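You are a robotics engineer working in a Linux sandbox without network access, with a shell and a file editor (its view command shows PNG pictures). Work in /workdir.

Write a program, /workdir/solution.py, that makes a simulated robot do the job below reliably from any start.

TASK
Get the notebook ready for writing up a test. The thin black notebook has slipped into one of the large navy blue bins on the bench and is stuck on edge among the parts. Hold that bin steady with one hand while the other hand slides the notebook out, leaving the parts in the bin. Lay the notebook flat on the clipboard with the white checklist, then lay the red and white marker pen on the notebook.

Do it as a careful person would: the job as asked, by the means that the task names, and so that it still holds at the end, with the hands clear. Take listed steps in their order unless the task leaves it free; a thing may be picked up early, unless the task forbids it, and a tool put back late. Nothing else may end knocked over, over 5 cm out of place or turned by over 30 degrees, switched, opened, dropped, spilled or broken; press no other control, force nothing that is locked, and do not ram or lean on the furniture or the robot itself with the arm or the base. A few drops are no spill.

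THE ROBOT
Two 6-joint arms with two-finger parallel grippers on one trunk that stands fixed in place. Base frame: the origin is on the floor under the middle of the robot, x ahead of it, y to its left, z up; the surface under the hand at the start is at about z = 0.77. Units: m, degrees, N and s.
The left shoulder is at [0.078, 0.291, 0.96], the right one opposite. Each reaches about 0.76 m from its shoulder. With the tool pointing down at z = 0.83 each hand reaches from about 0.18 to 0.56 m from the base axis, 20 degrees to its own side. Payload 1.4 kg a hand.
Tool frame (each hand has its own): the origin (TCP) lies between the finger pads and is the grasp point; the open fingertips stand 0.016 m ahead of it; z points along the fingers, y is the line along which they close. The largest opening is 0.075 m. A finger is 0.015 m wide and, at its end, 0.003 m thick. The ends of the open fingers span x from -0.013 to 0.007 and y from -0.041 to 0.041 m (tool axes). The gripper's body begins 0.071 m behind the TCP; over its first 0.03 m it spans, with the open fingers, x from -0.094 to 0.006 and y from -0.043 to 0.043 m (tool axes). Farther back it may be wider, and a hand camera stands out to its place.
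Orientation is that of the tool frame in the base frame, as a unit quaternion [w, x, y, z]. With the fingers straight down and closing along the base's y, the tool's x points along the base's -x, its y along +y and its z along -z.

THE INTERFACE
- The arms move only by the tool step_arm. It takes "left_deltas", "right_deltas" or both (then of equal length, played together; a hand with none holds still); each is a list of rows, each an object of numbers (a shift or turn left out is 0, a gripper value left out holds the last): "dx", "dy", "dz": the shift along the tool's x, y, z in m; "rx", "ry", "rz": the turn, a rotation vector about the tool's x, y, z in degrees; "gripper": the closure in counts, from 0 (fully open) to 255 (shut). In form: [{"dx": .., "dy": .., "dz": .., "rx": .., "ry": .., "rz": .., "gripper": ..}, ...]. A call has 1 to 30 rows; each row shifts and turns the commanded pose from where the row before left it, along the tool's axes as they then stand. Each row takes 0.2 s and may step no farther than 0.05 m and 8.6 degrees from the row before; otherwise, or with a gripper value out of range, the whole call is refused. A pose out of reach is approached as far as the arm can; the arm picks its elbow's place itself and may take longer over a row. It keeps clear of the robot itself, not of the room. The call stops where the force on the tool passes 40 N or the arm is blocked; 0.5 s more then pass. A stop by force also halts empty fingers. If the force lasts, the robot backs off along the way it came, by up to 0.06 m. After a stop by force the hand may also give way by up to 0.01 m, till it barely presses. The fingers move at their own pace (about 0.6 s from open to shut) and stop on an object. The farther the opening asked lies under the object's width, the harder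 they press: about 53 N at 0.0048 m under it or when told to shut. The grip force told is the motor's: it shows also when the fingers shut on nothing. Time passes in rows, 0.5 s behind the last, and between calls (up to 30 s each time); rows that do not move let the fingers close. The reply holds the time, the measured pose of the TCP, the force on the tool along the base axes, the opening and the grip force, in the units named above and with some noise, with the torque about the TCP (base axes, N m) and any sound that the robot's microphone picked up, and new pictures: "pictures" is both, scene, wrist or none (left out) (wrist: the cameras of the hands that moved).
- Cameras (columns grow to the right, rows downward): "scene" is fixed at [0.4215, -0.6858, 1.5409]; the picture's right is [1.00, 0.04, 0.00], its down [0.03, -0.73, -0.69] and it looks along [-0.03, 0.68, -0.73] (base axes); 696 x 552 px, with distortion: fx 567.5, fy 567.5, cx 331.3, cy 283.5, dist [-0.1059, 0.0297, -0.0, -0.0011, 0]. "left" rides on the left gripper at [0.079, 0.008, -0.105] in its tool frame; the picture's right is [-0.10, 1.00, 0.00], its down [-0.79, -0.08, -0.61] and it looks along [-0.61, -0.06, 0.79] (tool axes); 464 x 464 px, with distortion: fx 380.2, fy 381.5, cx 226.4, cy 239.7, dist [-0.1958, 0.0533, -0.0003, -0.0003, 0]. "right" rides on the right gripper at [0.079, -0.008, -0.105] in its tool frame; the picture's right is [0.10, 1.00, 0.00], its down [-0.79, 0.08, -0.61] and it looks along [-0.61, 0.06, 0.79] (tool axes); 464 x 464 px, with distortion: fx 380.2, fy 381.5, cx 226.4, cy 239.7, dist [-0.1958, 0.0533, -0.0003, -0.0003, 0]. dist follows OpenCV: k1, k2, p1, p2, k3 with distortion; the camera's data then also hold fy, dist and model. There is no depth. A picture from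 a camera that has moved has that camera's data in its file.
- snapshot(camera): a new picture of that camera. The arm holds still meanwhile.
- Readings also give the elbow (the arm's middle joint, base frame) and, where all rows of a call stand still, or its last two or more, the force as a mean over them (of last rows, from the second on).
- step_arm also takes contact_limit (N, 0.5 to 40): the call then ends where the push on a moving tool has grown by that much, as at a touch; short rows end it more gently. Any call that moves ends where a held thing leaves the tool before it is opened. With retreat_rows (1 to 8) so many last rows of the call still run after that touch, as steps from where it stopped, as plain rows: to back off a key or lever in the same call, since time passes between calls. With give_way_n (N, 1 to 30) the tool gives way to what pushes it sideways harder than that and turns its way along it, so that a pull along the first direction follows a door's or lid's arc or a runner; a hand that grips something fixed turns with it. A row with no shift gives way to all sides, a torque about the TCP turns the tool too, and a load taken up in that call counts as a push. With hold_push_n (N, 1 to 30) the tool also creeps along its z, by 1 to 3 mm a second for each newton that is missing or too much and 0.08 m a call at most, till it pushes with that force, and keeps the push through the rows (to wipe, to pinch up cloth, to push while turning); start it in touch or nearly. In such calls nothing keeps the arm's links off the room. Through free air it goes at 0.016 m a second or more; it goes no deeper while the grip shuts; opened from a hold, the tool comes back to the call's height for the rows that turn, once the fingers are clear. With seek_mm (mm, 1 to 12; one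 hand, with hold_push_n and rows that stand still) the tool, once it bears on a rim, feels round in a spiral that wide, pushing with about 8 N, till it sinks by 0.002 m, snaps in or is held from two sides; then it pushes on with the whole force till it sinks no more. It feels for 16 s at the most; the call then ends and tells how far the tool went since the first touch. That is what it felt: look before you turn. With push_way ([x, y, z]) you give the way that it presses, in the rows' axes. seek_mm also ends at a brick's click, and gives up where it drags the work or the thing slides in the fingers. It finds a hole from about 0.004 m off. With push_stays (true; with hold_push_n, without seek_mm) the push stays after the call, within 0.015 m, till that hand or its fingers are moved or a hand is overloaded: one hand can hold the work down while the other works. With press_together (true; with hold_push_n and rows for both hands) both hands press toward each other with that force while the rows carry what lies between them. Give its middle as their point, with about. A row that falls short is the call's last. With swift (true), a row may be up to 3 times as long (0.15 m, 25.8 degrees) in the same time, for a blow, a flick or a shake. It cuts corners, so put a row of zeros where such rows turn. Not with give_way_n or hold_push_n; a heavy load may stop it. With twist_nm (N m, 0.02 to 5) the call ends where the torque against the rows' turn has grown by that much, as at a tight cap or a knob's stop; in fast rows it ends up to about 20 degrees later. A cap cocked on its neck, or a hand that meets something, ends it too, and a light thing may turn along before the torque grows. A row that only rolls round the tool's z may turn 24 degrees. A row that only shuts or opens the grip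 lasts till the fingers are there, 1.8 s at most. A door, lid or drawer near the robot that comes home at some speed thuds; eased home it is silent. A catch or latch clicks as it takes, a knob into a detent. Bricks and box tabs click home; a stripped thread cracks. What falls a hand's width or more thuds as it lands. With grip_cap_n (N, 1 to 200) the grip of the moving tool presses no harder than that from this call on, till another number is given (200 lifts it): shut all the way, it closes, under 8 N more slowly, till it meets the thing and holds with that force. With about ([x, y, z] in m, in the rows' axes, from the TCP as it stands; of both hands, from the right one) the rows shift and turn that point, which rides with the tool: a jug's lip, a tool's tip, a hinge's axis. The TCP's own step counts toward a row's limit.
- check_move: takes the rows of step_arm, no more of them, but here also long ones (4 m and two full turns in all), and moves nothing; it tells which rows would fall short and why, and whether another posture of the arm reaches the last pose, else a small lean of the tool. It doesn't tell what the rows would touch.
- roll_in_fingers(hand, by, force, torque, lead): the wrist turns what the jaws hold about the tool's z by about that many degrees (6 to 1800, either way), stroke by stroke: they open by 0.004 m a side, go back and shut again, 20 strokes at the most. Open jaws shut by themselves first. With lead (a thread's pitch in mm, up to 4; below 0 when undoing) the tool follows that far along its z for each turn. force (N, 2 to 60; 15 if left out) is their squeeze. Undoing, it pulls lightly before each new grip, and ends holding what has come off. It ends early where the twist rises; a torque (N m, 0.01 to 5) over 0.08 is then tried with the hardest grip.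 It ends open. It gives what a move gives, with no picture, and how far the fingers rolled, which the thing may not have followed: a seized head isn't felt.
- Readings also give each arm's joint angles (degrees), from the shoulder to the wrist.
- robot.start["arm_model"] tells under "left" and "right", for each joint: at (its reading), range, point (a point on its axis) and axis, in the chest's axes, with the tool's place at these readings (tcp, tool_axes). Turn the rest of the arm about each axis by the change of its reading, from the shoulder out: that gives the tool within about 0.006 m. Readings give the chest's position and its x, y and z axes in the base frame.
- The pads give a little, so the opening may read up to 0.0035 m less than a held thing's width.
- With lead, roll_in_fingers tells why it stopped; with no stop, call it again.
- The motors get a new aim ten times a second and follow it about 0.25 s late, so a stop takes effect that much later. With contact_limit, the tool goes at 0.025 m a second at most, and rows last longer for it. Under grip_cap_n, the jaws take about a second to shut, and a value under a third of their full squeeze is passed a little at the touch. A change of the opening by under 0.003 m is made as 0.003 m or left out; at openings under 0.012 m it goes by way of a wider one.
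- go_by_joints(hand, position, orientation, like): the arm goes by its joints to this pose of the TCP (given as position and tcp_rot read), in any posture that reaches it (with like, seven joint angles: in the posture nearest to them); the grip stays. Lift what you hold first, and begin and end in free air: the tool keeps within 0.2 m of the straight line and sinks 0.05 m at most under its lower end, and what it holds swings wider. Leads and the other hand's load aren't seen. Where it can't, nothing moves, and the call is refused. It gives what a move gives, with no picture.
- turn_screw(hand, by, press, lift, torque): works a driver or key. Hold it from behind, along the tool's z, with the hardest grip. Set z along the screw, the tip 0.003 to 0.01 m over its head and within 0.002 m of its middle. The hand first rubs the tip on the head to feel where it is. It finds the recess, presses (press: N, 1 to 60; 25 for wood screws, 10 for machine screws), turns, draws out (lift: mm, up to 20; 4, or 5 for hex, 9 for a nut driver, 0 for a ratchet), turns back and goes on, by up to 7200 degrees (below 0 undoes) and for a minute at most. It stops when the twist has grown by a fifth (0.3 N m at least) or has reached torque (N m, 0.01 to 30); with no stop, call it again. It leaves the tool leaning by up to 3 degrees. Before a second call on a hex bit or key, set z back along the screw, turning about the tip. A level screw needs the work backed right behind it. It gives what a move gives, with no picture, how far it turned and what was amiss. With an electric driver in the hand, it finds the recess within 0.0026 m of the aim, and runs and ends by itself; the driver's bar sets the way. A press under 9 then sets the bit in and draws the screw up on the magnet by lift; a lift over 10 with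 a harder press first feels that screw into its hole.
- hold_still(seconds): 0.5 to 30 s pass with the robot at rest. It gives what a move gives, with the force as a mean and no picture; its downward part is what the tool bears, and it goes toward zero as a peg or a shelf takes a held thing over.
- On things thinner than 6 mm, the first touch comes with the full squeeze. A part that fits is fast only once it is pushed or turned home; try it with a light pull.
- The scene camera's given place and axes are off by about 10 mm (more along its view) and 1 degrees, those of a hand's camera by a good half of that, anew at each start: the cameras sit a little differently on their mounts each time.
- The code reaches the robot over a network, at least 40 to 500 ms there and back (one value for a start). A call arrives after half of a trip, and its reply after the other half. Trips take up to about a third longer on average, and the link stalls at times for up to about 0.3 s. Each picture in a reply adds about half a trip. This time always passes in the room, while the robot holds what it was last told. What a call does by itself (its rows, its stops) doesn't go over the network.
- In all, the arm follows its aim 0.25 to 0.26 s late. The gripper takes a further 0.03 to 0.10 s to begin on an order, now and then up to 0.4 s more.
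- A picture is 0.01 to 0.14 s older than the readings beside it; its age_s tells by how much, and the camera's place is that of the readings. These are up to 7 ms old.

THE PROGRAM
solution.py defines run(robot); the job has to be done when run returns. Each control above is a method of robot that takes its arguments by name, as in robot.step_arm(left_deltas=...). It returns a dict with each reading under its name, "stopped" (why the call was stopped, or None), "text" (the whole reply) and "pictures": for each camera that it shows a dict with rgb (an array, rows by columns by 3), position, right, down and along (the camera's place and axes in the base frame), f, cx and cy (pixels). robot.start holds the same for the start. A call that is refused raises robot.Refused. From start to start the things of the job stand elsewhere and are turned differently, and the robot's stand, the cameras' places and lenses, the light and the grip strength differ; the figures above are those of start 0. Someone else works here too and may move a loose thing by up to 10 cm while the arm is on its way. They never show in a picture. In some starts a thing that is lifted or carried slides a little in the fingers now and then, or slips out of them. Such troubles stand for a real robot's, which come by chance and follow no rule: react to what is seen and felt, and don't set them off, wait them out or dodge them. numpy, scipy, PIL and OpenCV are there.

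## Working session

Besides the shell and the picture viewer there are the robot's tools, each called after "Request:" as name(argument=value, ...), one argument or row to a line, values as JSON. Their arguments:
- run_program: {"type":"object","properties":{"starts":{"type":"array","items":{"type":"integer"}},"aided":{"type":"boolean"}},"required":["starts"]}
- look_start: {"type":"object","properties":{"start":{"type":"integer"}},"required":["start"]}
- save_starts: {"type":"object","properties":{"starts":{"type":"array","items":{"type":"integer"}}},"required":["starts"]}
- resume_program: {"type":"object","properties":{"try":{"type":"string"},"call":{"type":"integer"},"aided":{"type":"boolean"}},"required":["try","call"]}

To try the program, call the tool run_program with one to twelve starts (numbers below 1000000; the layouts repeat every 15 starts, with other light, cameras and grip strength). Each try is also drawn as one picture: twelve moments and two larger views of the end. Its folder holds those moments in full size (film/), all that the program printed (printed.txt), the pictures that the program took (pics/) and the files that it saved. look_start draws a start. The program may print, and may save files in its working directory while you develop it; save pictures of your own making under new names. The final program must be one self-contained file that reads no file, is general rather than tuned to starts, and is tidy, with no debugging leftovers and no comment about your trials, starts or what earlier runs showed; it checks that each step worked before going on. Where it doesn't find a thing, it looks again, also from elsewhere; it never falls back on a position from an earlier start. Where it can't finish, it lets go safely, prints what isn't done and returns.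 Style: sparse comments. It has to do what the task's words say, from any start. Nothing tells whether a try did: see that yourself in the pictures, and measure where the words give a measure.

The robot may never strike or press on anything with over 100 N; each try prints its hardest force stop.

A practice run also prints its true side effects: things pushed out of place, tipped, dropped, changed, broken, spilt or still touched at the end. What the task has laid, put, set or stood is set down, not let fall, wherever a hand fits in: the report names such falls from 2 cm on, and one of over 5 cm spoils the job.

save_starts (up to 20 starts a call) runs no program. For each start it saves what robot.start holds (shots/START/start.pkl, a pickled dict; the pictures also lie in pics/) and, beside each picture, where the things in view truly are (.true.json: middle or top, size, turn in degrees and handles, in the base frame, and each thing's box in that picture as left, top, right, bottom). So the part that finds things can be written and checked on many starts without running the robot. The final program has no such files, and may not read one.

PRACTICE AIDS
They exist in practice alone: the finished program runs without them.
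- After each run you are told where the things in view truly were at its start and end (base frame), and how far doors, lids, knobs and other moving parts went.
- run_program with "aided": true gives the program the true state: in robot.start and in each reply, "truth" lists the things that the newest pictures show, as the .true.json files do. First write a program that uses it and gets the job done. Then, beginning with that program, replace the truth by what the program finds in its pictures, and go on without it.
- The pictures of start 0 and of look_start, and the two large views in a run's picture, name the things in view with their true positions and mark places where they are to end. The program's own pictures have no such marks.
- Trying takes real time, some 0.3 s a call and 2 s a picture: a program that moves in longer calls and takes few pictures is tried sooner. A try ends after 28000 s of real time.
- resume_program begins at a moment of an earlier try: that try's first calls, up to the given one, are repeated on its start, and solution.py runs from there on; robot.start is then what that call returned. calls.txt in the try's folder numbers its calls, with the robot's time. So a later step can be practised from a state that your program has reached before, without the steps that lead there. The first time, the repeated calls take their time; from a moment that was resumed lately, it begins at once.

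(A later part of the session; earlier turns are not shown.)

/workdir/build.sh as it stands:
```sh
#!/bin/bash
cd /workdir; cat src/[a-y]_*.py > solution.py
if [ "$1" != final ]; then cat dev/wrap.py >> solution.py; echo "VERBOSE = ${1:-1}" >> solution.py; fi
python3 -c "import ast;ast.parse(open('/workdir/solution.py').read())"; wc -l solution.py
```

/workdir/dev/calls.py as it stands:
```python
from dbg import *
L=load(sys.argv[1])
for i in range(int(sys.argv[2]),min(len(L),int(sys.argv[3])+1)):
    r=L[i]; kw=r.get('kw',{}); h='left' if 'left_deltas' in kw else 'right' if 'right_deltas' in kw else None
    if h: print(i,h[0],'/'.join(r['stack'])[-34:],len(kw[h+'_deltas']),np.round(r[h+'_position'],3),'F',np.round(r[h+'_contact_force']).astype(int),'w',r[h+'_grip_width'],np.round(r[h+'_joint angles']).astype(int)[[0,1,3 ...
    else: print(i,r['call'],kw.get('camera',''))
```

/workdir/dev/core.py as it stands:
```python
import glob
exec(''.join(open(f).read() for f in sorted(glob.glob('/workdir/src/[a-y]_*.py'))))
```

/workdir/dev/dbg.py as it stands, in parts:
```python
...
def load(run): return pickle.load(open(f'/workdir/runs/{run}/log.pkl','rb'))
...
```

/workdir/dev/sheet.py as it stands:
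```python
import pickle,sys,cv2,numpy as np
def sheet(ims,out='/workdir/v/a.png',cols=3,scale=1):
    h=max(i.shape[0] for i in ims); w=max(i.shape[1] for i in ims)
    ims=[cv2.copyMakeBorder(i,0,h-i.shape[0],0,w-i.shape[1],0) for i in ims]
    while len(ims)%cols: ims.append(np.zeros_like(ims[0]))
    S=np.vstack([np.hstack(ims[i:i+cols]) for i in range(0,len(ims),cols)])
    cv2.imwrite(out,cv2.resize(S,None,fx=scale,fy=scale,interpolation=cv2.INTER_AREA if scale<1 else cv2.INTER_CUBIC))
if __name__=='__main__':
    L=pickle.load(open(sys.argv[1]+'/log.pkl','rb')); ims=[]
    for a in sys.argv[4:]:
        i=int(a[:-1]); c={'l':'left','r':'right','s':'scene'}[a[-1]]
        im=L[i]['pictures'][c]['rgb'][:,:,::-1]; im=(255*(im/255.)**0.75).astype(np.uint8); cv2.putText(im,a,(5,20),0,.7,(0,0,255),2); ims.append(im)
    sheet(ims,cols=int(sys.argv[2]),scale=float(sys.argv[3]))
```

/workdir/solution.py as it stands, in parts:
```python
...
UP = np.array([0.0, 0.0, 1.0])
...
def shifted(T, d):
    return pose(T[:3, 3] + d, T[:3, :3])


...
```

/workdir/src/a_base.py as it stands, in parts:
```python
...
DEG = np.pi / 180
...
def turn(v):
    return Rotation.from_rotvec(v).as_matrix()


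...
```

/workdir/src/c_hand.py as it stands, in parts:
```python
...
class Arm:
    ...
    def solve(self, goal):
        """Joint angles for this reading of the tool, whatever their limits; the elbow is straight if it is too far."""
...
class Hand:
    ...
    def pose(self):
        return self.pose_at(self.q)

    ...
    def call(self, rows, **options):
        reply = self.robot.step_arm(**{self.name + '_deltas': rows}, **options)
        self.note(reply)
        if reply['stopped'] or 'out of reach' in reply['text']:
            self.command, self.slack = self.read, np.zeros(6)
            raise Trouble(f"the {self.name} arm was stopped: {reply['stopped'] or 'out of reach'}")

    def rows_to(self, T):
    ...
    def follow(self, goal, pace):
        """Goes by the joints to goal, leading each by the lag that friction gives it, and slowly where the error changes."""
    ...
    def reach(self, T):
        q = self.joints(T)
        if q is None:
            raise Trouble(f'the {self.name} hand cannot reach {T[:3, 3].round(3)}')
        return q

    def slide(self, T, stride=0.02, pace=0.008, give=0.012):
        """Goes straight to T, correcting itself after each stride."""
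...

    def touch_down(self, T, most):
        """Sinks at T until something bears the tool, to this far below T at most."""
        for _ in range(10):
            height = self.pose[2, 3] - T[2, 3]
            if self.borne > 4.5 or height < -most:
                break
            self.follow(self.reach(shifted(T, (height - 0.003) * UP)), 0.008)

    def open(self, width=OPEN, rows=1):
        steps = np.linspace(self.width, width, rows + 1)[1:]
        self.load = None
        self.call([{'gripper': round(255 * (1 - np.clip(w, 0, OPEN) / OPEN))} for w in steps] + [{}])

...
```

```bash
cd /workdir; cat src/e_job.py
```

```text
# ---------------------------------------------------------------- the job

def best_of(options, complaint):
    if not options:
        raise Trouble(complaint)
    return max(options, key=lambda option: option[0])[1]


def lowered(T, points, level):
    """T at the height where the lowest of these points is on the level."""
    return shifted(T, (level - apply(T, points)[:, 2].min()) * UP)


class Job(Bench):
    JAW, PATIENCE = 0.034, 8
    STEPS = ['take the notebook out of the bin', 'lay the notebook on the clipboard', 'lay the marker on the notebook']

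    def __init__(self, robot):
        super().__init__(robot)
        self.board, self.stage, self.marker_released = None, 0, False

    def check_grip(self, hand):
        if not hand.holds():
            raise Trouble(f'the {hand.name} hand does not hold its load')

    # -- out of the bin

    def high_side(self):
        """The notebook's pose with z up and y into the bin, and the sign along x of its raised edge."""
        T = self.book.T
        y, z = T[:3, 1] * np.sign(T[:3, 1] @ self.box.T[:3, 0]), T[:3, 2] * np.sign(T[2, 2])
        T = tool_pose(T[:3, 3], z, y)
        return T, np.sign(T[2, 0])

    def plan_hold(self, hand):
        """A grip on the side wall above the parts, in the bin's frame."""
        options = []
        for pitch, along in itertools.product((45, 40, 35, 30, 25), (0.028, 0.02)):
            z = direction(0, pitch * DEG)
            tip = np.array([BIN_SLOPE - BIN_L / 2 + along, hand.side * (BIN_W - BIN_WALL) / 2, PART_H + 0.004])
            grip = tool_pose(tip - TIP * z, z, np.array([0.0, 1, 0]))
            ease = hand.ease(self.box.T @ grip)
            if ease > -12:
                options.append((min(ease, 12) + 0.4 * pitch + 300 * along, grip))
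        return best_of(options, 'the bin is out of reach')

    def plan_pinch(self, hand):
        """A grip on the raised front corner, in the notebook's frame, with the most room round the hand."""
        book, high = self.high_side()
        theirs, options = cKDTree(apply(self.other(hand).pose, self.other(hand).outline())), []
        for angle, tilt in itertools.product(range(15, 70, 5), (0, 3, 6, 9)):
            ahead = direction((90 + high * angle) * DEG, -tilt * DEG)
            T = book @ tool_pose((high * (BOOK[0] / 2 - 0.014), 0.02 - BOOK[1] / 2, 0), ahead, high * UP)
            P = apply(T, hand.outline(self.JAW))
            room = min(self.room(P, PART_H - 0.01), 0.3 * theirs.query(P)[0].min())
            ease = hand.ease(backed(T, 0.12), T) if room > 0 else -90
            if ease > -8:
                options.append((5000 * room + min(ease, 10) + 2 * min(ease - 3, 0) - 3 * tilt, inv(self.book.T) @ T))
        return best_of(options, 'the notebook is out of reach')

    def plan_exit(self, taker, holder):
        """The straight way out that keeps the notebook off the parts under it, the walls and the other hand."""
        book, grip = self.high_side()[0], taker.pose
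        steps = np.linspace(0, 1, 9)
        P, mine = apply(book, BOOK_POINTS), apply(grip, np.vstack(hand_parts(BOOK[2])))
        theirs = apply(holder.pose, holder.outline())
        tree, options = cKDTree(theirs), []
        for way in unit(grid(np.linspace(-1.1, -0.2, 7), np.linspace(-0.6, 0.6, 9), [0.75])) @ self.box.T[:3, :3].T:
            shift = way * (TABLE + BIN_H + 0.012 - P[:, 2].min()) / way[2]
            walls = np.array([self.room(P + s * shift, 0) for s in steps])
            hand = [min(book_clearance(shifted(book, s * shift), theirs).min(), tree.query(mine + s * shift)[0].min()) for s in steps]
            gaps = np.r_[(walls[1:] - min(walls[0], 0)) / np.minimum(3 * steps[1:], 1), hand, 0.1 * way @ book[:3, 2]]
            options.append((gaps.min(), shift))
        for gap, shift in sorted(options, key=lambda option: -option[0]):
            if gap > -0.002 and taker.ease(shifted(grip, shift / 2), shifted(grip, shift)) > -5:
                return shift
        raise Trouble('there is no clear way out of the bin')

    def close_in(self, hand, thing, plan, distances):
        """Brings the half-open jaws to a grip on the thing, looking twice on the way."""
        self.travel(hand, hand.reach(shifted(backed(thing.T @ plan(hand), distances[0]), 0.005 * UP)))
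        for distance in (distances[1], 0):
            view = self.look(hand)
            if not view.sure or (thing is self.book and agreement(view, self.things(), thing)[0] < 0.45):
                raise Trouble('the bin or the notebook is not where it was')
            if distance:
                grip = plan(hand)
            else:
                hand.open(self.JAW)
            hand.slide(backed(thing.T @ grip, distance), 0.03 if distance else 0.02)
        hand.settle(thing.T @ grip)

    def hold_bin(self, hand):
        self.close_in(hand, self.box, self.plan_hold, (0.1, 0.05))
        hand.shut(30)
        if not 0.001 < hand.width < BIN_WALL + 0.004:
            raise Trouble('the hand missed the wall of the bin')
        self.box.cov, self.book.cov = self.SHIFTY, self.book.cov + self.SHIFTY / 2

    def take_out_book(self):
        book, high = self.high_side()
        taker = self.hands[int(high * book[:3, 0] @ self.box.T[:3, 1] < 0)]
        holder = self.other(taker)
        self.park(taker)
        self.hold_bin(holder)
        self.close_in(taker, self.book, self.plan_pinch, (0.12, 0.06))
        start, way = taker.pose, self.plan_exit(taker, holder)
        taker.shut(200)
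        held = inv(start) @ self.high_side()[0]
        taker.load, taker.held = BOOK, pose(R=turn(np.cross(held[:3, 2], [0, high, 0]))) @ held
        self.check_grip(taker)
        try:
            taker.slide(shifted(taker.pose, way), 0.015)
        except Trouble:
            if taker.holds():
                taker.slide(start, give=0.03)
                taker.open(self.JAW, 2)
            raise
        self.book, self.box.cov, self.stage = None, self.SHIFTY, 1
        self.check_grip(taker)
        self.travel(taker, taker.reach(shifted(self.plan_laying(taker), 0.1 * UP)), 0.02)
        self.withdraw(holder)
        self.look(holder)

    # -- onto the clipboard

    def view_board(self, hand=None):
        """Finds the clipboard, and the notebook if it lies flat near it; a hand that is named looks on from its own side."""
        for _ in range(4):
            view = self.flat = None
            near = self.row_point(-0.2, 0, 0) if self.board is None else self.board[:3, 3]
            if self.board is not None:
                view = self.peer(hand, near, 75, 0.38, heading_of(near - hand.arm.points[0])) if hand else self.peer(self.nearer(near), near, 88, 0.35)
            seen = find_clipboard(view) if view else None
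            if seen is None:
                seen = self.scan(find_clipboard, near, hand)
            elif apart(seen, self.board) < 0.05:
                self.board, flat = seen, find_flat_book(view)
                self.flat = None if flat is None else Thing(BOOK_SHAPE, flat, self.SHIFTY)
                return view
            if seen is None:
                break
            self.board = seen
        raise Trouble('the clipboard was not found')

    def leaving(self, T, width, share):
        """The tool's pose as the lower finger, steepening, is drawn out from under the notebook."""
        ahead = unit(T[:3, 2] * [1, 1, 0])
        tip, down = np.array([0, -np.sign(T[2, 1]) * (width / 2 + 0.003), TIP]), min(2 * share, 1)
        R = turn(down * (50 * DEG + np.arcsin(T[2, 2])) * np.cross(UP, ahead)) @ T[:3, :3]
        at = apply(T, tip) - 0.14 * max(share - 0.5, 0) * ahead
        return pose(at + down * (PAPER + 0.003 - at[2]) * UP - R @ tip, R)

    def plan_laying(self, hand):
        """The tool's pose with the notebook's far corner just over the checklist."""
        options, load, parts = [], hand.load_points(), np.vstack(hand_parts(OPEN))
        for angle, aside in itertools.product(np.arange(0, 360, 5) * DEG, (0, -0.02, 0.02)):
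            flat = self.board @ pose((aside, -0.014, 0), turn(angle * UP))
            T = flat @ inv(hand.held)
            T = pose(R=turn(25 * DEG * np.cross(UP, T[:3, 2])) @ T[:3, :3])
            T = lowered(shifted(T, flat[:3, 3] - apply(T, load).mean(0)), load, PAPER + 0.001)
            path = [T, self.leaving(T, 0.06, 0.5), self.leaving(T, 0.06, 1), shifted(T, 0.1 * UP)]
            ease = hand.ease(*path)
            if ease > -5:
                room = min(min(self.room(np.vstack([apply(P, parts), hand.limbs(hand.reach(P), P)])),
                               2 * trunk_clearance(apply(hand.reading(P), parts)).min()) for P in path)
                if room > 0.008:
                    options.append((min(ease, 10) + 400 * min(room, 0.035) - 150 * abs(aside) - 3 * abs(np.sin(angle)), T))
        return best_of(options, 'the clipboard is out of reach')

    def lay_book(self, hand):
        """Lays the notebook down while the other hand watches that the clipboard stays under it."""
        board, lay = self.board, self.plan_laying(hand)
        self.travel(hand, hand.reach(shifted(lay, 0.1 * UP)), 0.02)
        for height in (0.04, 0):
            self.look(hand)
            hand.slide(shifted(lay, height * UP), height or 0.02)
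            self.check_grip(hand)
            seen = find_held_book(self.view_board(self.other(hand)), hand.pose @ hand.held)
            if seen is not None and apart(seen, hand.pose @ hand.held) > 0.015:
                hand.held = inv(hand.pose) @ seen
                raise Trouble('the notebook has slid in the fingers')
            if apart(board, self.board) > 0.02:
                raise Trouble('the clipboard has moved')
        hand.settle(lay)
        hand.open(0.06, 5)
        for share in np.linspace(0.125, 1, 8):
            hand.slide(self.leaving(lay, 0.06, share), 0.03)
        hand.slide(shifted(hand.pose, 0.1 * UP), 0.05, 0.02, 0.03)
        hand.open()

    def book_is_laid(self):
        if self.flat is None:
            return False
        corners = apply(inv(self.board) @ self.flat.T, BOOK_POINTS)[:, :2]
        return (corners.min(0) > [-0.125, -0.17]).all() and (corners.max(0) < [0.125, 0.125]).all()

    # -- the marker

    def levels(self, P):
        """Height of what lies under each point: the bench, the clipboard, its clip or the notebook."""
        tops = [(self.board, [0.115, 0.16], PAPER), (self.board @ pose((0, 0.135, 0)), [0.047, 0.014], CLIP)]
        tops += [(self.flat.T, BOOK[:2] / 2, PAPER + BOOK[2] + 0.001)] if self.flat else []
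        return np.max([np.where((np.abs(apply(inv(T), P)[:, :2]) < half).all(1), z, TABLE) for T, half, z in tops], 0)

    def level_at(self, marker):
        """Height of the marker's underside at its middle; it may lie across two things."""
        s = np.linspace(0.002, MARKER[0] / 2 - 0.01, 12)
        a, b = (self.levels(apply(marker, np.outer(s, [side, 0, 0]))) for side in (1, -1))
        return ((np.outer(a, s) + np.outer(s, b)) / np.add.outer(s, s)).max()

    def spot_marker(self, view):
        for level in (TABLE, PAPER + BOOK[2]):
            seen = find_marker(view, level)
            if seen is not None:
                return find_marker(view, self.level_at(seen))

    def marker_is_laid(self, marker):
        return marker is not None and (np.abs(apply(inv(self.flat.T), marker[:3, 3])[:2]) < BOOK[:2] / 2 - [0.015, 0.03]).all()

    def over(self, T, height=0.075):
        """A pose above T from which the hand's camera shows all that is under the fingers."""
        return T @ pose((0.025, 0, -height))

    def plan_taking(self, marker):
        """The hand, pose and opening for taking the marker that are easiest there and over the notebook."""
        takings, options, level = [], [], self.level_at(marker)
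        for (width, along), hand, sense, lean, roll in itertools.product(
                ((0.05, 0), (0.032, 0), (0.036, 0.04), (0.036, -0.04)), self.hands, (0, np.pi), range(-30, 31, 10), (0, 10, -10)):
            R = turn(sense * UP) @ np.diag([-1, 1, -1]) @ turn([0, lean * DEG, 0]) @ turn([roll * DEG, 0, 0])
            T = marker @ pose((along, 0, 0), R)
            P = apply(T, np.vstack([hand.outline(width), hand.outline(0.03)]))
            rise = max(self.levels(P[P[:, 2] < P[:, 2].min() + 0.012]).max() - level, -0.007)
            T = lowered(T, hand.outline(0.03), level + rise + 0.002)
            if T[2, 0] > -0.4 and rise < 0.015 and self.room(apply(T, hand.outline(width))) > 0.008:
                ease = hand.ease(T, self.over(T))
                if ease > -8:
                    cost = 0.15 * abs(lean) + 0.5 * abs(roll) + 200 * abs(along) + 2000 * max(rise, 0)
                    takings.append((min(ease, 8) + 500 * width - cost, hand, T, width))
        for merit, hand, T, width in sorted(takings, key=lambda taking: -taking[0]):
            best = max([option[0] for option in options], default=-99)
            options += [(merit + more, (hand, T, width)) for more, _ in self.placings(hand, inv(T) @ marker, best - merit)]
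        return best_of(options, 'the marker is out of reach')

    def placings(self, hand, held, least=-99):
        """Poses of the tool that lay the held marker on the notebook, best along it, with merits above the least."""
        options, fingers = [], np.vstack(hand_parts(0.028)[:2])
        for roll, skew, sense in itertools.product((0, 8, -8, 16, -16), (0, 15, -15, 30, -30, 45, -45, 60, -60), (90, 270)):
            cost = 0.4 * abs(roll) + (skew / 18) ** 2
            if 8 - cost > max([least] + [merit for merit, _ in options]):
                T = self.flat.T @ pose((0, 0, (BOOK[2] + MARKER[2]) / 2 + 0.003), turn((sense + skew) * DEG * UP) @ turn([roll * DEG, 0, 0])) @ inv(held)
                T = max(T, lowered(T, fingers, PAPER + BOOK[2] + 0.003), key=lambda P: P[2, 3])
                ease = hand.ease(T, shifted(T, 0.06 * UP))
                if ease > -15:
                    options.append((min(ease, 8) - cost, T))
        return options

    def take_marker(self, marker):
        if marker is None:
            hint = find_marker(self.scene())
            marker = self.scan(self.spot_marker, (self.flat.T if hint is None else hint)[:3, 3])
        for _ in range(4):
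            if marker is None:
                raise Trouble('the marker was not found')
            hand, grip, width = self.plan_taking(marker)
            self.park(self.other(hand))
            self.travel(hand, hand.reach(self.over(grip)), floor=0.04)
            seen = self.spot_marker(self.look(hand))
            if seen is not None and apart(seen, marker) < 0.012 and seen[:3, 0] @ marker[:3, 0] > np.cos(10 * DEG):
                break
            marker = self.scan(self.spot_marker, marker[:3, 3]) if seen is None else seen
        else:
            raise Trouble('the marker keeps moving')
        grip = seen @ inv(marker) @ grip
        hand.open(width)
        hand.slide(backed(grip, 0.03), 0.03)
        hand.slide(grip, 0.015)
        hand.settle(grip, 2)
        hand.touch_down(grip, 0.006)
        hand.shut(25)
        hand.load, hand.held, self.marker_released = MARKER, inv(grip) @ seen, False
        self.check_grip(hand)
        hand.slide(backed(grip, 0.04), 0.03, 0.015, 0.02)

    def carry(self, hand, T):
        """Takes the load to above T, just over the bench where the way is clear, since a pen that falls far rolls away."""
        def low(P):
            return hand.joints(lowered(P, hand.outline(), TABLE + 0.04))

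        goal = hand.reach(T)
        gap, n = self.gauge(hand, goal, 0), int(np.abs(goal - hand.q).max() / (15 * DEG)) + 1
        path = [low(hand.pose_at(q)) for q in np.linspace(hand.q, goal, n + 1)[1:]]
        if any(q is None or gap(q) < min(gap(hand.q), gap(goal), 0.015) - 0.003 for q in path):
            return self.travel(hand, hand.reach(shifted(T, 0.06 * UP)), 0.02, 0.02)
        for q in path:
            hand.follow(q, 0.012)

    def lay_marker(self, hand):
        if self.flat is None:
            self.view_board(self.other(hand))
        if not self.book_is_laid():
            raise Trouble('the notebook is not on the clipboard')
        self.park(self.other(hand))
        self.carry(hand, best_of(self.placings(hand, hand.held), 'the notebook is out of reach'))
        share, count = agreement(self.look(hand), self.things(), self.flat)
        if share < 0.4 and count >= 25:
            self.flat = None
            raise Trouble('the notebook has moved')
        T = best_of(self.placings(hand, hand.held), 'the notebook is out of reach')
        self.carry(hand, T)
        self.check_grip(hand)
        hand.slide(T)
        hand.touch_down(T, 0.015)
        hand.slide(shifted(hand.pose, 0.002 * UP))
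        self.check_grip(hand)
        hand.open(0.032, 3)
        self.marker_released = True
        hand.slide(shifted(T, 0.06 * UP), 0.03, 0.01, 0.02)
        hand.open()

    # -- the whole

    def withdraw(self, hand):
        """Backs away from whatever is near; a hand that carries nothing opens."""
        if not hand.holds() and hand.width < self.JAW - 0.004:
            hand.open(self.JAW, 2)
        if self.gauge(hand, hand.q)(hand.q) < 0.015:
            ways = [backed(hand.pose, 0.09), shifted(hand.pose, 0.09 * UP)][::1 if hand.load is None else -1]
            hand.slide(next((T for T in ways if hand.joints(T) is not None), hand.pose), 0.03, give=0.03)
        if hand.load is None:
            hand.open()

    def advance(self):
        """Looks at how things stand and takes the next step; True once all is done."""
        for hand in self.hands:
            if hand.holds():
                return (self.lay_book if hand.load is BOOK else self.lay_marker)(hand)
        if not self.bins:
            self.map_bins()
        view = self.view_board()
        if self.book_is_laid():
            self.stage, marker = 2, self.spot_marker(view)
            return (self.marker_released and self.marker_is_laid(marker)) or self.take_marker(marker)
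        if self.flat is None and self.search_bins():
            self.stage = 0
            return self.take_out_book()
        self.stage = min(self.stage, 1)
        raise Trouble('the notebook was not found in a bin')

    def clear(self, *steps):
        """Runs each step for both hands, the higher hand first, whatever happens to the others."""
        for step, hand in itertools.product(steps, sorted(self.hands, key=lambda h: -h.pose[2, 3])):
            try:
                step(hand)
            except (Trouble, self.robot.Refused) as trouble:
                print('Trouble:', trouble)

    def put_down(self, hand):
        """Sets a load down on the clipboard, to let go of it safely."""
        if hand.holds():
            T = shifted(hand.pose, self.board[:3, 3] - (hand.pose @ hand.held)[:3, 3])
            T = lowered(T, hand.outline(), self.levels(apply(T, hand.outline())).max() + 0.002)
            self.travel(hand, hand.reach(shifted(T, 0.05 * UP)), 0.02, 0.02)
            hand.slide(T)
            hand.open(0.05, 4)

    def work(self):
        troubles = 0
        for _ in range(30):
            try:
                if self.advance():
                    self.stage = len(self.STEPS)
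                    break
            except (Trouble, self.robot.Refused) as trouble:
                print('Trouble:', trouble)
                troubles += 1
                if troubles > self.PATIENCE:
                    break
                self.clear(self.withdraw, self.park)
                if self.stage < 2 and not any(hand.holds() for hand in self.hands):
                    self.bins, self.book = [], None
        self.clear(self.put_down, self.withdraw, self.park)
        print('Not done: ' + '; '.join(self.STEPS[self.stage:]) if self.STEPS[self.stage:] else 'Done.')


def run(robot):
    Job(robot).work()
```

```bash
cd /workdir; cat src/d_map.py; cat dev/wrap.py; cat dev/tr.py; cd dev; python3 tr.py 027_start100 6;  python3 tr.py 027_start103 6
```

```text
# ---------------------------------------------------------------- looking round

class Bench:
    """What is known of the bench, and the looks that keep it up to date."""
    FIRM, SHIFTY, LOOSE = (spread([s, s, 0.0003], [0.1, 0.1, a]) for s, a in ((0.0007, 0.3), (0.004, 2), (0.02, 6)))
    PARKED = np.array([-30, -15, 110, 70, 90, 0]) * DEG

    def __init__(self, robot):
        self.robot = robot
        self.hands = [Hand(robot, 'left'), Hand(robot, 'right')]
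        self.bins, self.views = [], []
        self.row = self.box = self.book = self.flat = None

    def other(self, hand):
        return self.hands[hand is self.hands[0]]

    def nearer(self, point):
        return self.hands[int(point[1] < 0.02)]

    def things(self):
        return self.bins + [thing for thing in (self.book, self.flat) if thing]

    def room(self, P, fill=BIN_H):
        """Least distance of the points from the bins."""
        return min((bin_clearance(b.T, P, fill).min(initial=1) for b in self.bins), default=1.0)

    def gauge(self, hand, near, floor=0.07):
        """A function of the joints: the arm's distance from the bins, the rest of the robot and a level over the bench."""
        other, outline, load = self.other(hand), hand.outline()[::2], hand.load_points()
        theirs = cKDTree(np.vstack([apply(other.pose, other.outline()), other.limbs(other.q, other.pose)]))
        fix = inv(hand.arm.state(near)[0]) @ hand.pose_at(near)

        def gap(q):
            read = hand.arm.state(q)[0]
            T = read @ fix
            P = np.vstack([apply(T, outline), hand.limbs(q, T)])
            gaps = [self.room(P), self.room(apply(T, load) * [1, 1, 0] + TABLE * UP), P[:, 2].min() - TABLE - floor,
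                    theirs.query(P, distance_upper_bound=0.08)[0].min() - 0.025, trunk_clearance(apply(read, outline)).min() + 0.01]
            gaps += [book_clearance(self.book.T, P).min()] if self.book else []
            return min(gaps + ([0.05 - ((P - self.row[0]) @ self.row[1]).max()] if self.row else []))
        return gap

    def travel(self, hand, goal, pace=0.03, floor=0.07):
        """Goes to these joint angles, with a detour if the direct way passes low or close to anything."""
        gap, s = self.gauge(hand, goal, floor), np.linspace(0, 1, 17)
        length = apart(hand.pose_at(goal), hand.pose)
        need = np.minimum(np.minimum(gap(hand.q) + 0.25 * length * s, gap(goal) + 0.25 * length * (1 - s)), 0.035)

        def score(via):
            path = np.vstack([np.linspace(hand.q, via, 9), np.linspace(via, goal, 9)[1:]])
            return min(0, min(gap(q) - n for q, n in zip(path, need)) + 0.004) - 0.004 * np.linalg.norm(via - middle)

        middle = via = (hand.q + goal) / 2
        best = score(via)
        for k in range(150):
            if best > -0.004:
                break
            trial = via + (0.06 if k < 40 else 0.15) * RANDOM.normal(size=6)
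            value = score(trial) if hand.arm.ease(trial) > min(3, hand.arm.ease(middle)) else -1
            via, best = (trial, value) if value > best else (via, best)
        if best < -0.025:
            raise Trouble(f'the {hand.name} hand has no clear way')
        for q in [goal] if via is middle else [via, goal]:
            hand.follow(q, pace)

    def park(self, hand):
        """Takes an empty hand out of the way."""
        if not hand.holds() and np.abs(hand.q - self.PARKED).max() > 8 * DEG:
            self.travel(hand, self.PARKED)

    def register(self, view, expected, new=None):
        """Fits the view to the bins and notes what it shows of them; gives the camera's remaining doubt, or None."""
        known = self.things() + ([new] if new else [])
        things, start = [copy.copy(t) for t in known], view.T
        if not things or len(visible_edges(view, things)[0]) < (40 if self.bins else 100):
            return None
        if not (new and self.bins):
            align(view, things)
        covs = adjust([view], things, (12, 8, 6, 4, 3, 2, 2), [expected] + [t.T for t in things])
        if any(share < 0.6 or count < 30 for share, count in (agreement(view, things), agreement(view, things, new and things[-1]))):
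            view.T = start
            return None
        for thing, fitted, cov in zip(known, things, covs[1:]):
            thing.T = fitted.T
            thing.cov = cov + (spread(0.0015, 1) if thing is self.book else 0.2 * self.FIRM) if self.bins else self.FIRM
        return covs[0]

    def look(self, hand, again=True):
        view = hand.picture()
        self.other(hand).mask_in(view, 12)
        view.with_loads = view.free.copy()
        for h in self.hands:
            view.block(apply(h.pose, h.load_points()), 12)
        expected = view.T
        cov = self.register(view, expected)
        for T in find_bins(view) if cov is not None or not self.bins else ():
            new = Thing(BIN_SHAPE, T, self.LOOSE)
            if all(apart(T, b.T) > 0.8 * BIN_W for b in self.bins) and self.register(view, expected, new) is not None:
                self.bins.append(new)
                cov = self.register(view, expected)
        view.sure = cov is not None
        if view.sure:
            hand.learn(view, expected, cov)
        elif again and self.bins and agreement(view, self.things())[1] >= 40:
            hand.doubt += 0.3 * np.eye(len(hand.doubt))
            return self.look(hand, False)
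        return view

    def peer(self, hand, point, pitch, distance, heading=None):
        """Looks at a point with the tool at about this pitch; None if the arm cannot."""
        heading = heading_of(self.row[1]) if heading is None else heading
        for lean, scale in itertools.product((0, 10, 20, 30), (1, 0.85, 1.2)):
            spot = hand.nominal[:3, 3] + scale * distance * np.array([-0.39, 0, 0.92])
            q = hand.joints(tool_pose(point, direction(heading, (pitch - lean) * DEG), direction(heading + np.pi / 2)) @ pose(-spot))
            if q is not None and hand.arm.ease(q) > 4 and hand.pose_at(q)[2, 3] > TABLE + 0.15:
                self.park(self.other(hand))
                if self.gauge(hand, q)(q) > 0.02:
                    self.travel(hand, q)
                    return self.look(hand)

    def scene(self):
        for hand in self.hands:
            self.park(hand)
        view = View(self.robot.snapshot(camera='scene')['pictures']['scene'])
        for hand in self.hands:
            hand.mask_in(view, 8)
        return view

    def find_the_row(self):
        self.row = find_row(self.scene())
        for hand, swing in itertools.product(self.hands, (30, 60)):
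            if not self.row:
                self.park(self.other(hand))
                self.travel(hand, self.PARKED + np.array([swing, 10, -20, 0, 0, 0]) * DEG)
                self.row = find_row(hand.picture())
        if not self.row:
            raise Trouble('no navy bins are in view')

    def row_point(self, depth, place, height):
        middle, away, _ = self.row
        return middle + depth * away + place * np.cross(UP, away) + height * UP

    def map_bins(self):
        """Looks along the row from its middle to both ends, each view overlapping the last."""
        self.bins, self.views = [], []
        self.box = self.book = self.flat = None
        self.find_the_row()

        def adds_bins(place, distance, depth=-0.06):
            point, before = self.row_point(depth, place, 0.04), len(self.bins)
            self.views.append(self.peer(self.nearer(point), point, 70, distance))
            return len(self.bins) > before

        if not any(adds_bins(place, 0.34, depth) for place in (0, 0.07, -0.07) for depth in (-0.06, -0.14, 0.01)):
            raise Trouble('no navy bin could be made out')
        first, (middle, _, length) = self.bins[0].T, self.row
        self.row = apply(first, apply(inv(first), middle) * [0, 1, 0]), first[:3, 0], length
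        outmost = lambda side: max(side * (b.T[:3, 3] - middle) @ first[:3, 1] for b in self.bins)
        for side in (-1, 1):
            while adds_bins(side * (outmost(side) + 0.08), 0.34) or (
                    outmost(side) < length / 2 - BIN_W and adds_bins(side * (outmost(side) + 0.11), 0.4)):
                pass

    def scan(self, finder, near, hand=None):
        """Looks at a likely place and then over the strip of bench before the bins, until the finder finds its thing."""
        points, aside = [near], RANDOM.uniform(-0.03, 0.03)
        for depth, first in ((-0.27, -0.45), (-0.19, -0.36), (-0.33, -0.36)):
            strip = [self.row_point(depth, place + aside, 0) for place in np.arange(first, 0.5, 0.18)]
            points += sorted(strip, key=lambda p: np.linalg.norm(p - near))
        for point in points:
            view = self.peer(hand or self.nearer(point), point, 85, 0.36)
            T = finder(view) if view else None
            if T is not None:
                return T

    def search_bins(self):
        """Finds the bin with the notebook in it and the notebook's pose."""
        def inspect(box, tries=1):
            rim = apply(box.T, box_points((-0.08, -0.05, 0.08), (0.04, 0.05, 0.08), 0.02))
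            views = [v for v in self.views if v and v.sure and v.sees(rim).mean() > 0.6]
            return (*find_book_in(box, views, self.bins, tries), views) if views else (None, 3, views)

        for box in sorted(self.bins, key=lambda b: -inspect(b)[1]):
            inside = apply(box.T, (-0.04, 0, 0.06))
            for swing in (0, 35, -25):
                self.views.append(self.peer(self.nearer(inside), inside, 70, 0.27, heading_of(box.T[:, 0]) + swing * DEG))
                if not swing and inspect(box, 2)[1] < 5:
                    break
            else:
                T, _, views = inspect(box, 3)
                book = Thing(BOOK_SHAPE, T, spread(0.01, 5))
                book.cov = adjust(views, [copy.copy(b) for b in self.bins] + [book])[-1] + spread(0.002, 1.5)
                if np.mean([agreement(v, self.bins + [book], book)[0] for v in views]) > 0.55:
                    self.box, self.book = box, book
                    return True
        return False




# dev logging
import pickle as _pickle, traceback as _tb
np.set_printoptions(precision=4, suppress=True, linewidth=170)
_run, _LOG, _LOOKS = run, [], []
class _Spy:
    def __init__(s, robot): s._r = robot; s.start = robot.start; s.Refused = robot.Refused; _LOG.append(dict(robot.start, call='start'))
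    def __getattr__(s, name):
        def f(**kw):
            r = getattr(s._r, name)(**kw)
            import sys
            fr, st = sys._getframe(1), []
            while fr and fr.f_code.co_name != 'run':
                if fr.f_code.co_name not in ('_dlook', 'work', 'advance', 'call') and fr.f_code.co_name[0] != '<': st.append(fr.f_code.co_name)
                fr = fr.f_back
            _LOG.append(dict(r, call=name, kw=kw, stack=st[::-1]))
            if r.get('stopped') or 'sound' in r.get('text', '') or 'out of reach' in r.get('text', ''): print('#', len(_LOG) - 1, '/'.join(st[::-1]), [l[:90] for l in r['text'].split('\n') if 'sound' in l or 'out of reach' in l])
            return r
        return f
_look = Bench.look
def _dlook(self, hand, again=True):
    before = hand.pose
    v = _look(self, hand, again)
    if _LOOKS and _LOOKS[-1]['i'] == len(_LOG) - 1: return v
    th = self.things()
    a = agreement(v, th) if th else (0, 0)
    d = offset(hand.pose, before)
    _LOOKS.append(dict(i=len(_LOG) - 1, hand=hand.name, T=v.T, free=v.free > .5, things=[(t.shape is BOOK_SHAPE, t.T) for t in th], sure=v.sure, pose=hand.pose, mount=hand.mount, stack=_LOG[-1]['stack'], agree=a, d=d, again=again))
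    if VERBOSE: print('look', len(_LOG) - 1, hand.name[0], _LOG[-1]['stack'][:2], v.sure, round(a[0], 2), a[1], (d[:3] * 1e3).round().astype(int), round(np.linalg.norm(d[3:]) / DEG, 1), len(self.bins), (round(agreement(v, th, self.book)[0], 2), (inv(self.box.T) @ self.book.T)[:3, 3].round(3)) if self.book else "")
    return v
Bench.look = _dlook
_fhb, _HELD = find_held_book, []
_lay = Job.lay_book
def _dlay(self, hand):
    _HELD[:] = [hand]
    return _lay(self, hand)
Job.lay_book = _dlay
def find_held_book(view, T):
    seen = _fhb(view, T)
    if seen is None or apart(seen, T) > 0.01: print('in hand', None if seen is None else ((inv(seen) @ _HELD[0].pose)[:2, 3] * 1e3).round())
    return seen
def run(robot):
    try: _run(_Spy(robot))
    except Exception: print(_tb.format_exc()[-500:])
    finally: _pickle.dump(_LOG, open('log.pkl', 'wb')); _pickle.dump(_LOOKS, open('looks.pkl', 'wb')); print('calls', len(_LOG), 'time', [r['time_s'] for r in _LOG if 'time_s' in r][-1])
"""tr.py run [n]: the calls before each trouble"""
from dbg import *
import subprocess
L=load(sys.argv[1]); n=int(sys.argv[2]) if len(sys.argv)>2 else 6
for i in range(1,len(L)):
    if L[i]['stack'][:1]==['clear'] and L[i-1].get('stack',[''])[:1]!=['clear'] and any(r['stack'][0]!='clear' for r in L[i:]):
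        print(subprocess.run(['python3','calls.py',sys.argv[1],str(i-n),str(i)],capture_output=True,text=True).stdout)
160 l lay_marker/touch_down/follow 1 [ 0.351 -0.16   0.8  ] F [-4  7  3] w 0.0159 [ 62  59  60  48  90 -84] 
161 l lay_marker/touch_down/follow 1 [ 0.351 -0.161  0.801] F [ 3 -7  4] w 0.0159 [ 62  59  60  48  90 -84] 
162 l lay_marker/touch_down/follow 1 [ 0.351 -0.16   0.8  ] F [ 3 -6  5] w 0.0159 [ 62  59  60  48  90 -84] 
163 l lay_marker/slide/follow 1 [ 0.35  -0.16   0.801] F [0 0 2] w 0.0159 [ 62  58  60  48  90 -84] 
164 l lay_marker/open 4 [ 0.352 -0.163  0.803] F [-1  2  2] w 0.0316 [ 62  58  60  47  90 -84] 
165 l lay_marker/slide/follow 3 [ 0.342 -0.147  0.805] F [ 1  1 -3] w 0.0316 [ 62  58  59  53  90 -83] 
166 r clear/withdraw/open 2 [ 0.252 -0.412  1.012] F [ 0 -1  1] w 0.0748 [-30 -15 109  70  91   0] 

175 l lay_marker/touch_down/follow 1 [ 0.324 -0.173  0.808] F [-1  2  4] w 0.016 [  67   54   68   45   95 -106] 
176 l lay_marker/touch_down/follow 1 [ 0.324 -0.173  0.807] F [-3  7  4] w 0.016 [  67   54   68   45   95 -106] 
177 l lay_marker/touch_down/follow 1 [ 0.325 -0.173  0.807] F [ 0 -1  6] w 0.016 [  67   54   68   45   96 -106] 
178 l lay_marker/slide/follow 1 [ 0.325 -0.173  0.808] F [ 1 -3  4] w 0.016 [  67   54   68   45   96 -106] 
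179 l lay_marker/open 4 [ 0.326 -0.175  0.809] F [ 1 -2  4] w 0.0316 [  67   54   68   45   96 -107] 
180 l lay_marker/slide/follow 3 [ 0.319 -0.159  0.81 ] F [ 0  0 -2] w 0.0319 [  67   54   67   50   96 -106] 
181 r clear/withdraw/open 2 [ 0.25  -0.411  1.011] F [ 1  0 -1] w 0.0747 [-30 -15 110  70  90   0] 
```

```bash
cd /workdir/dev; cat dbg.py | head -40; cat > t70.py <<'EOF'
"""t70.py run: command lead (deg) through the set-down of the marker"""
from dbg import *
L=load(sys.argv[1])
arms={n:Arm(L[0],n) for n in('left','right')}
def rd(r,n):
    w,x,y,z=r[n+'_tcp_rot']; return pose(r[n+'_position'],Rotation.from_quat([x,y,z,w]).as_matrix())
cmd={n:rd(L[0],n) for n in arms}
last=[i for i,r in enumerate(L) if 'touch_down' in r.get('stack',[])]
for i,r in enumerate(L[1:],1):
    if r['call']!='step_arm': continue
    n='left' if 'left_deltas' in r['kw'] else 'right'
    for d in r['kw'][n+'_deltas']:
        g=lambda k:d.get(k,0)
        cmd[n]=cmd[n]@pose((g('dx'),g('dy'),g('dz')),turn(np.array([g('rx'),g('ry'),g('rz')])*DEG))
    if any(-6<=i-k<=6 for k in last):
        T=rd(r,n)
        print(i,n[0],'/'.join(r['stack'])[:34].ljust(34),(T[:3,3]*1e3).round(1),'cmd-read',((cmd[n]-T)[:3,3]*1e3).round(0),'lead',((arms[n].solve(cmd[n])-arms[n].solve(T))/DEG).round(1),'Fz',r[n+'_contact_force'][2])
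EOF
python3 t70.py 027_start100
```

```text
import pickle,cv2,numpy as np,sys,json
from sheet import sheet
import core as M
np.set_printoptions(precision=4,suppress=True,linewidth=170)
def load(run): return pickle.load(open(f'/workdir/runs/{run}/log.pkl','rb'))
def overlay(view,things,txt='',k=1):
    im=(255*(np.clip(view.rgb[:,:,::-1],0,255)/255.)**0.75).astype(np.uint8); im=np.ascontiguousarray(im)
    im[view.free<.5]=im[view.free<.5]//2+np.uint8([0,40,40])
    im=cv2.resize(im,None,fx=k,fy=k,interpolation=cv2.INTER_CUBIC)
    if things:
      o,P,n,bn=M.visible_edges(view,things); uv=view.project(P)
      if len(P):
        miss,found=view.match(P,n,bn,3)
        for p,m,f in zip(uv,miss,found): cv2.circle(im,tuple((((p+.5)*k-.5)*16).astype(int)),20,(0,255,0) if f and abs(m)<2 else (0,0,255),-1,cv2.LINE_AA,4)
    cv2.putText(im,txt,(5,20),0,.6,(0,0,255),2); return im
class Replay:
    def __init__(s,L): s.L=L; s.start=L[0]; s.i=0
    def snapshot(s,camera): return s.L[s.i]
class End(Exception): pass
class Tape:
    """returns the logged replies in order"""
    Refused=RuntimeError
    def __init__(s,L,stop=None): s.L=L; s.start=L[0]; s.i=0; s.stop=stop or len(L)-1
    def __getattr__(s,name):
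        def f(**kw):
            if s.i>=s.stop: raise End
            s.i+=1; assert s.L[s.i]['call']==name,(s.i,name,s.L[s.i]['call']); return s.L[s.i]
        return f
def replay(run,stop=None):
    """the run's own program up to a call, then turned into the current classes"""
    full=open(f'/workdir/runs/{run}/solution.py').read(); src=full.split('# dev logging')[0]+full.split('\nVERBOSE = ')[-1][1:]; ns={}; exec(src,ns); ns['print']=lambda *a,**k:None
    j=ns['Job'](Tape(load(run),stop))
    try: j.work()
    except (End,ns['Trouble']) as e: print('ended',repr(e),j.robot.i)
    j.__class__=M.Job
    for h in j.hands: h.__class__=M.Hand; h.arm.__class__=M.Arm
    for t in j.things(): t.__class__=M.Thing; t.shape=M.BIN_SHAPE if t.shape is ns['BIN_SHAPE'] else M.BOOK_SHAPE
    return jTraceback (most recent call last):
  File "/workdir/dev/t70.py", line 4, in <module>
    arms={n:Arm(L[0],n) for n in('left','right')}
            ^^^
NameError: name 'Arm' is not defined
```

```bash
cd /workdir/dev; sed -i 's/^from dbg import \*/from dbg import *\nfrom core import */' t70.py; python3 t70.py 027_start100
```

```text
133 l take_marker/open                   [498.9 225.4 861. ] cmd-read [-1. -1. -2.] lead [ 0.1  0.4 -0.1  0.1  0.1 -0.1] Fz 0.6
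134 l take_marker/slide/follow           [498.7 212.4 844.5] cmd-read [-2. -2. -7.] lead [ 0.3  0.8  0.1 -0.2  0.   0.6] Fz 1.5
135 l take_marker/slide/follow           [494.5 197.5 818.3] cmd-read [-1. -2. -6.] lead [ 0.2  0.8 -0.2 -0.1 -0.2 -0. ] Fz 1.1
136 l take_marker/slide/follow           [495.9 196.9 802.2] cmd-read [-1. -1. -4.] lead [ 0.1  0.6 -0.2  0.1 -0.1 -0.1] Fz 0.2
137 l take_marker/slide/follow           [497.4 197.  792.1] cmd-read [-2. -0. -7.] lead [ 0.1  0.9 -0.  -0.  -0.2 -0.3] Fz 2.0
138 l take_marker/settle/follow          [496.4 197.4 789.7] cmd-read [-3. -0. -7.] lead [ 0.   1.  -0.1  0.  -0.3 -0.5] Fz 0.6
139 l take_marker/touch_down/follow      [496.7 197.4 786.5] cmd-read [-3. -0. -7.] lead [ 0.   0.9 -0.   0.1 -0.3 -0.5] Fz 1.2
140 l take_marker/touch_down/follow      [496.4 198.3 784.3] cmd-read [-3. -1. -8.] lead [ 0.1  1.   0.1 -0.1 -0.4 -0.4] Fz 1.7
141 l take_marker/touch_down/follow      [495.9 196.8 784.3] cmd-read [ -3.  -1. -11.] lead [ 0.1  1.3  0.3 -0.7 -0.3 -0.2] Fz 3.7
142 l take_marker/touch_down/follow      [496.1 197.2 784.1] cmd-read [ -3.  -0. -14.] lead [ 0.   1.5  0.5 -1.2 -0.3  0.1] Fz 4.4
143 l take_marker/touch_down/follow      [496.1 197.7 783.7] cmd-read [ -3.  -0. -16.] lead [-0.   1.6  0.9 -1.8 -0.5 -0. ] Fz 6.0
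144 l take_marker/shut                   [493.  197.6 783.7] cmd-read [  0.  -0. -16.] lead [-0.1  1.6  0.8 -2.4 -0.2 -0.4] Fz 6.2
145 l take_marker/slide/follow           [497.4 197.3 793.8] cmd-read [ 4. -2.  8.] lead [ 0.  -0.8 -0.6  0.2 -0.1 -0. ] Fz -1.8
146 l take_marker/slide/follow           [495.7 197.7 828.8] cmd-read [ 4. -1.  9.] lead [ 0.1 -0.8 -0.6  0.2  0.2  0.3] Fz -2.7
147 l lay_marker/carry/follow            [486.9  74.7 832.3] cmd-read [ 1. -2. -2.] lead [ 0.2  0.6 -0.7  0.1  0.2 -0.3] Fz -0.2
148 l lay_marker/carry/follow            [440.6 -48.8 830.8] cmd-read [-0. -1. -3.] lead [ 0.2  0.7 -0.7  0.4  0.4 -0.1] Fz 1.0
149 l lay_marker/carry/follow            [ 356.5 -157.9  827.9] cmd-read [-0. -2. -2.] lead [ 0.1  0.6 -0.6 -0.   0.1 -0.2] Fz -0.3
150 l lay_marker/look/picture            [ 356.6 -158.   827.5] cmd-read [-0. -2. -2.] lead [ 0.2  0.6 -0.6 -0.   0.1 -0.2] Fz -0.8
152 l lay_marker/carry/follow            [ 348.9 -157.4  821.9] cmd-read [-1. -4. 11.] lead [ 0.2 -1.7  0.8 -0.6 -0.3 -0.2] Fz -0.9
153 l lay_marker/slide/follow            [ 348.9 -157.5  804.8] cmd-read [-2. -3.  5.] lead [ 0.2 -0.5  0.  -0.1 -0.3 -0.1] Fz -0.9
154 l lay_marker/touch_down/follow       [ 350.7 -161.3  809. ] cmd-read [-2. -3. -2.] lead [ 0.2  0.3 -0.  -0.5 -0.3 -0.2] Fz 0.3
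155 l lay_marker/touch_down/follow       [ 348.9 -157.8  803.5] cmd-read [-3. -1. -2.] lead [ 0.2  0.3 -0.3  0.2 -0.2 -0.2] Fz 0.3
156 l lay_marker/touch_down/follow       [ 348.4 -158.7  802.9] cmd-read [-1. -3. -3.] lead [ 0.1  0.7 -0.5 -0.2 -0.3 -0.2] Fz 0.4
157 l lay_marker/touch_down/follow       [ 350.5 -162.1  803.4] cmd-read [-2.  0. -6.] lead [ 0.1  0.9 -0.4  0.1 -0.2 -0.1] Fz 0.7
158 l lay_marker/touch_down/follow       [ 350.  -161.8  801.5] cmd-read [-3.  6. -9.] lead [-0.1  0.9 -0.2  1.3 -0.4  0.2] Fz 2.1
159 l lay_marker/touch_down/follow       [ 351.  -161.   801.4] cmd-read [ -5.   9. -12.] lead [-0.2  1.1  0.1  1.6 -0.7  0.3] Fz 2.1
160 l lay_marker/touch_down/follow       [ 351.1 -160.4  800.4] cmd-read [ -7.  12. -15.] lead [-0.1  1.   0.7  1.6 -0.8  0.6] Fz 3.3
161 l lay_marker/touch_down/follow       [ 350.8 -160.7  800.7] cmd-read [ -9.  13. -18.] lead [-0.1  1.1  1.1  1.4 -0.9  0.8] Fz 4.2
162 l lay_marker/touch_down/follow       [ 350.8 -160.4  800.3] cmd-read [-11.  14. -20.] lead [-0.   1.2  1.4  1.5 -1.1  0.9] Fz 5.1
163 l lay_marker/slide/follow            [ 350.4 -160.5  800.8] cmd-read [ -9.  13. -14.] lead [-0.1  0.8  0.9  2.  -1.1  0.8] Fz 2.4
164 l lay_marker/open                    [ 352.2 -163.1  803. ] cmd-read [-11.  15. -16.] lead [-0.   0.8  1.2  2.3 -1.   0.9] Fz 2.1
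165 l lay_marker/slide/follow            [ 342.5 -147.4  804.7] cmd-read [-0. -3. 13.] lead [ 0.  -1.1 -0.9  1.  -0.5  0.6] Fz -2.6
166 r clear/withdraw/open                [ 251.9 -411.5 1011.5] cmd-read [-0.  1. -1.] lead [-0.2 -0.8  0.8 -0.7 -0.5 -0.1] Fz 1.4
167 l clear/withdraw/slide/follow        [ 338.9 -142.7  829.6] cmd-read [-1. -1.  7.] lead [ 0.  -0.7 -0.3  0.5 -0.3  0.3] Fz -1.9
168 l clear/withdraw/slide/follow        [ 337.  -140.2  848.6] cmd-read [ 0. -1.  9.] lead [-0.  -1.2  0.4 -0.1 -0.  -0.1] Fz -0.2
```

```bash
cd /workdir/dev; cat > t71.py <<'EOF'
"""t71.py prefix: free-air command lead while going down / up at the marker"""
from dbg import *
from core import *
import glob,os
for run in sorted(os.path.basename(p) for pre in sys.argv[1:] for p in glob.glob(f'/workdir/runs/{pre}_*')):
    L=load(run)
    arms={n:Arm(L[0],n) for n in('left','right')}
    def rd(r,n):
        w,x,y,z=r[n+'_tcp_rot']; return pose(r[n+'_position'],Rotation.from_quat([x,y,z,w]).as_matrix())
    cmd={n:rd(L[0],n) for n in arms}; prev=dict(cmd); dn={n:[] for n in arms}; up={n:[] for n in arms}
    for i,r in enumerate(L[1:],1):
        if r['call']!='step_arm': continue
        n='left' if 'left_deltas' in r['kw'] else 'right'
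        for d in r['kw'][n+'_deltas']:
            g=lambda k:d.get(k,0)
            cmd[n]=cmd[n]@pose((g('dx'),g('dy'),g('dz')),turn(np.array([g('rx'),g('ry'),g('rz')])*DEG))
        T=rd(r,n); dz=T[2,3]-prev[n][2,3]; prev[n]=T
        if r['stack'][0] in('take_marker','lay_marker','lay_book') and 'slide' in r['stack'] and abs(dz)>0.012:
            (up if dz>0 else dn)[n].append((cmd[n]-T)[2,3]*1e3)
    print(run,*[f"{n[0]}: down {np.median(dn[n]):.0f} up {np.median(up[n]):.0f}" for n in arms if dn[n] and up[n]])
EOF
python3 t71.py 027 026 025
```

```text
025_start0 l: down -6 up 9 r: down 2 up 7
025_start14 r: down -3 up 5
025_start2 l: down -4 up 8 r: down -3 up 6
025_start20 l: down -5 up 10 r: down 3 up 5
025_start21 l: down -5 up 9 r: down -2 up 6
025_start5 l: down -5 up 9 r: down 2 up 4
025_start7 l: down -5 up 9 r: down 3 up 6
025_start9 l: down -3 up 11 r: down 4 up 7
026_start59 r: down -4 up 4
026_start64 r: down -4 up 7
026_start7 l: down -6 up 9
026_start75 l: down -5 up 13
026_start82 l: down -7 up 9 r: down -3 up 5
026_start86 l: down -5 up 12
026_start89 l: down -5 up 12
026_start92 l: down -4 up 10
026_start93 l: down -4 up 9
026_start94 r: down -4 up 4
026_start95 l: down -6 up 10
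026_start96 l: down -6 up 7
027_start100 l: down -5 up 9
027_start101 l: down -5 up 8
027_start102 l: down -6 up 11
027_start103 l: down -6 up 9
027_start104 r: down -3 up 6
027_start97 l: down -6 up 10
027_start98 r: down -3 up 7
027_start99 l: down -6 up 8
```

```bash
cd /workdir; python3 - <<'EOF'
p='src/c_hand.py'; s=open(p).read()
a=s.index('    def touch_down'); b=s.index('    def open(')
s=s[:a]+'''    def touch_down(self, lowest):
        """Sinks until something bears the tool, to this height at most, and then stops pressing."""
        for _ in range(10):
            if self.borne > 4.5 or self.pose[2, 3] < lowest:
                break
            self.follow(self.reach(shifted(self.pose, -0.003 * UP)), 0.008)
        self.slack = np.zeros(6)
        self.call(self.rows_to(shifted(self.read, 0.002 * UP)))

'''+s[b:]
open(p,'w').write(s)
p='src/e_job.py'; s=open(p).read()
s=s.replace("hand.touch_down(grip, 0.006)","hand.touch_down(grip[2, 3] - 0.006)")
s=s.replace("""        hand.touch_down(T, 0.015)
        hand.slide(shifted(hand.pose, 0.002 * UP))
""","""        hand.touch_down(T[2, 3] - 0.015)
""")
s=s.replace("""        hand.slide(shifted(T, 0.06 * UP), 0.03, 0.01, 0.02)
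        hand.open()""","""        hand.slide(shifted(hand.pose, 0.06 * UP), 0.03, 0.01, 0.02)
        hand.open()""")
open(p,'w').write(s)
EOF
./build.sh 0; grep -n "touch_down" solution.py; ls dev/core.py -l; head -c 400 dev/core.py
```

```text
1524 solution.py
815:    def touch_down(self, lowest):
1370:        hand.touch_down(grip[2, 3] - 0.006)
1404:        hand.touch_down(T[2, 3] - 0.015)
-rw-r--r-- 1 agent agent 96 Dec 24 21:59 dev/core.py
import glob
exec(''.join(open(f).read() for f in sorted(glob.glob('/workdir/src/[a-y]_*.py'))))
```

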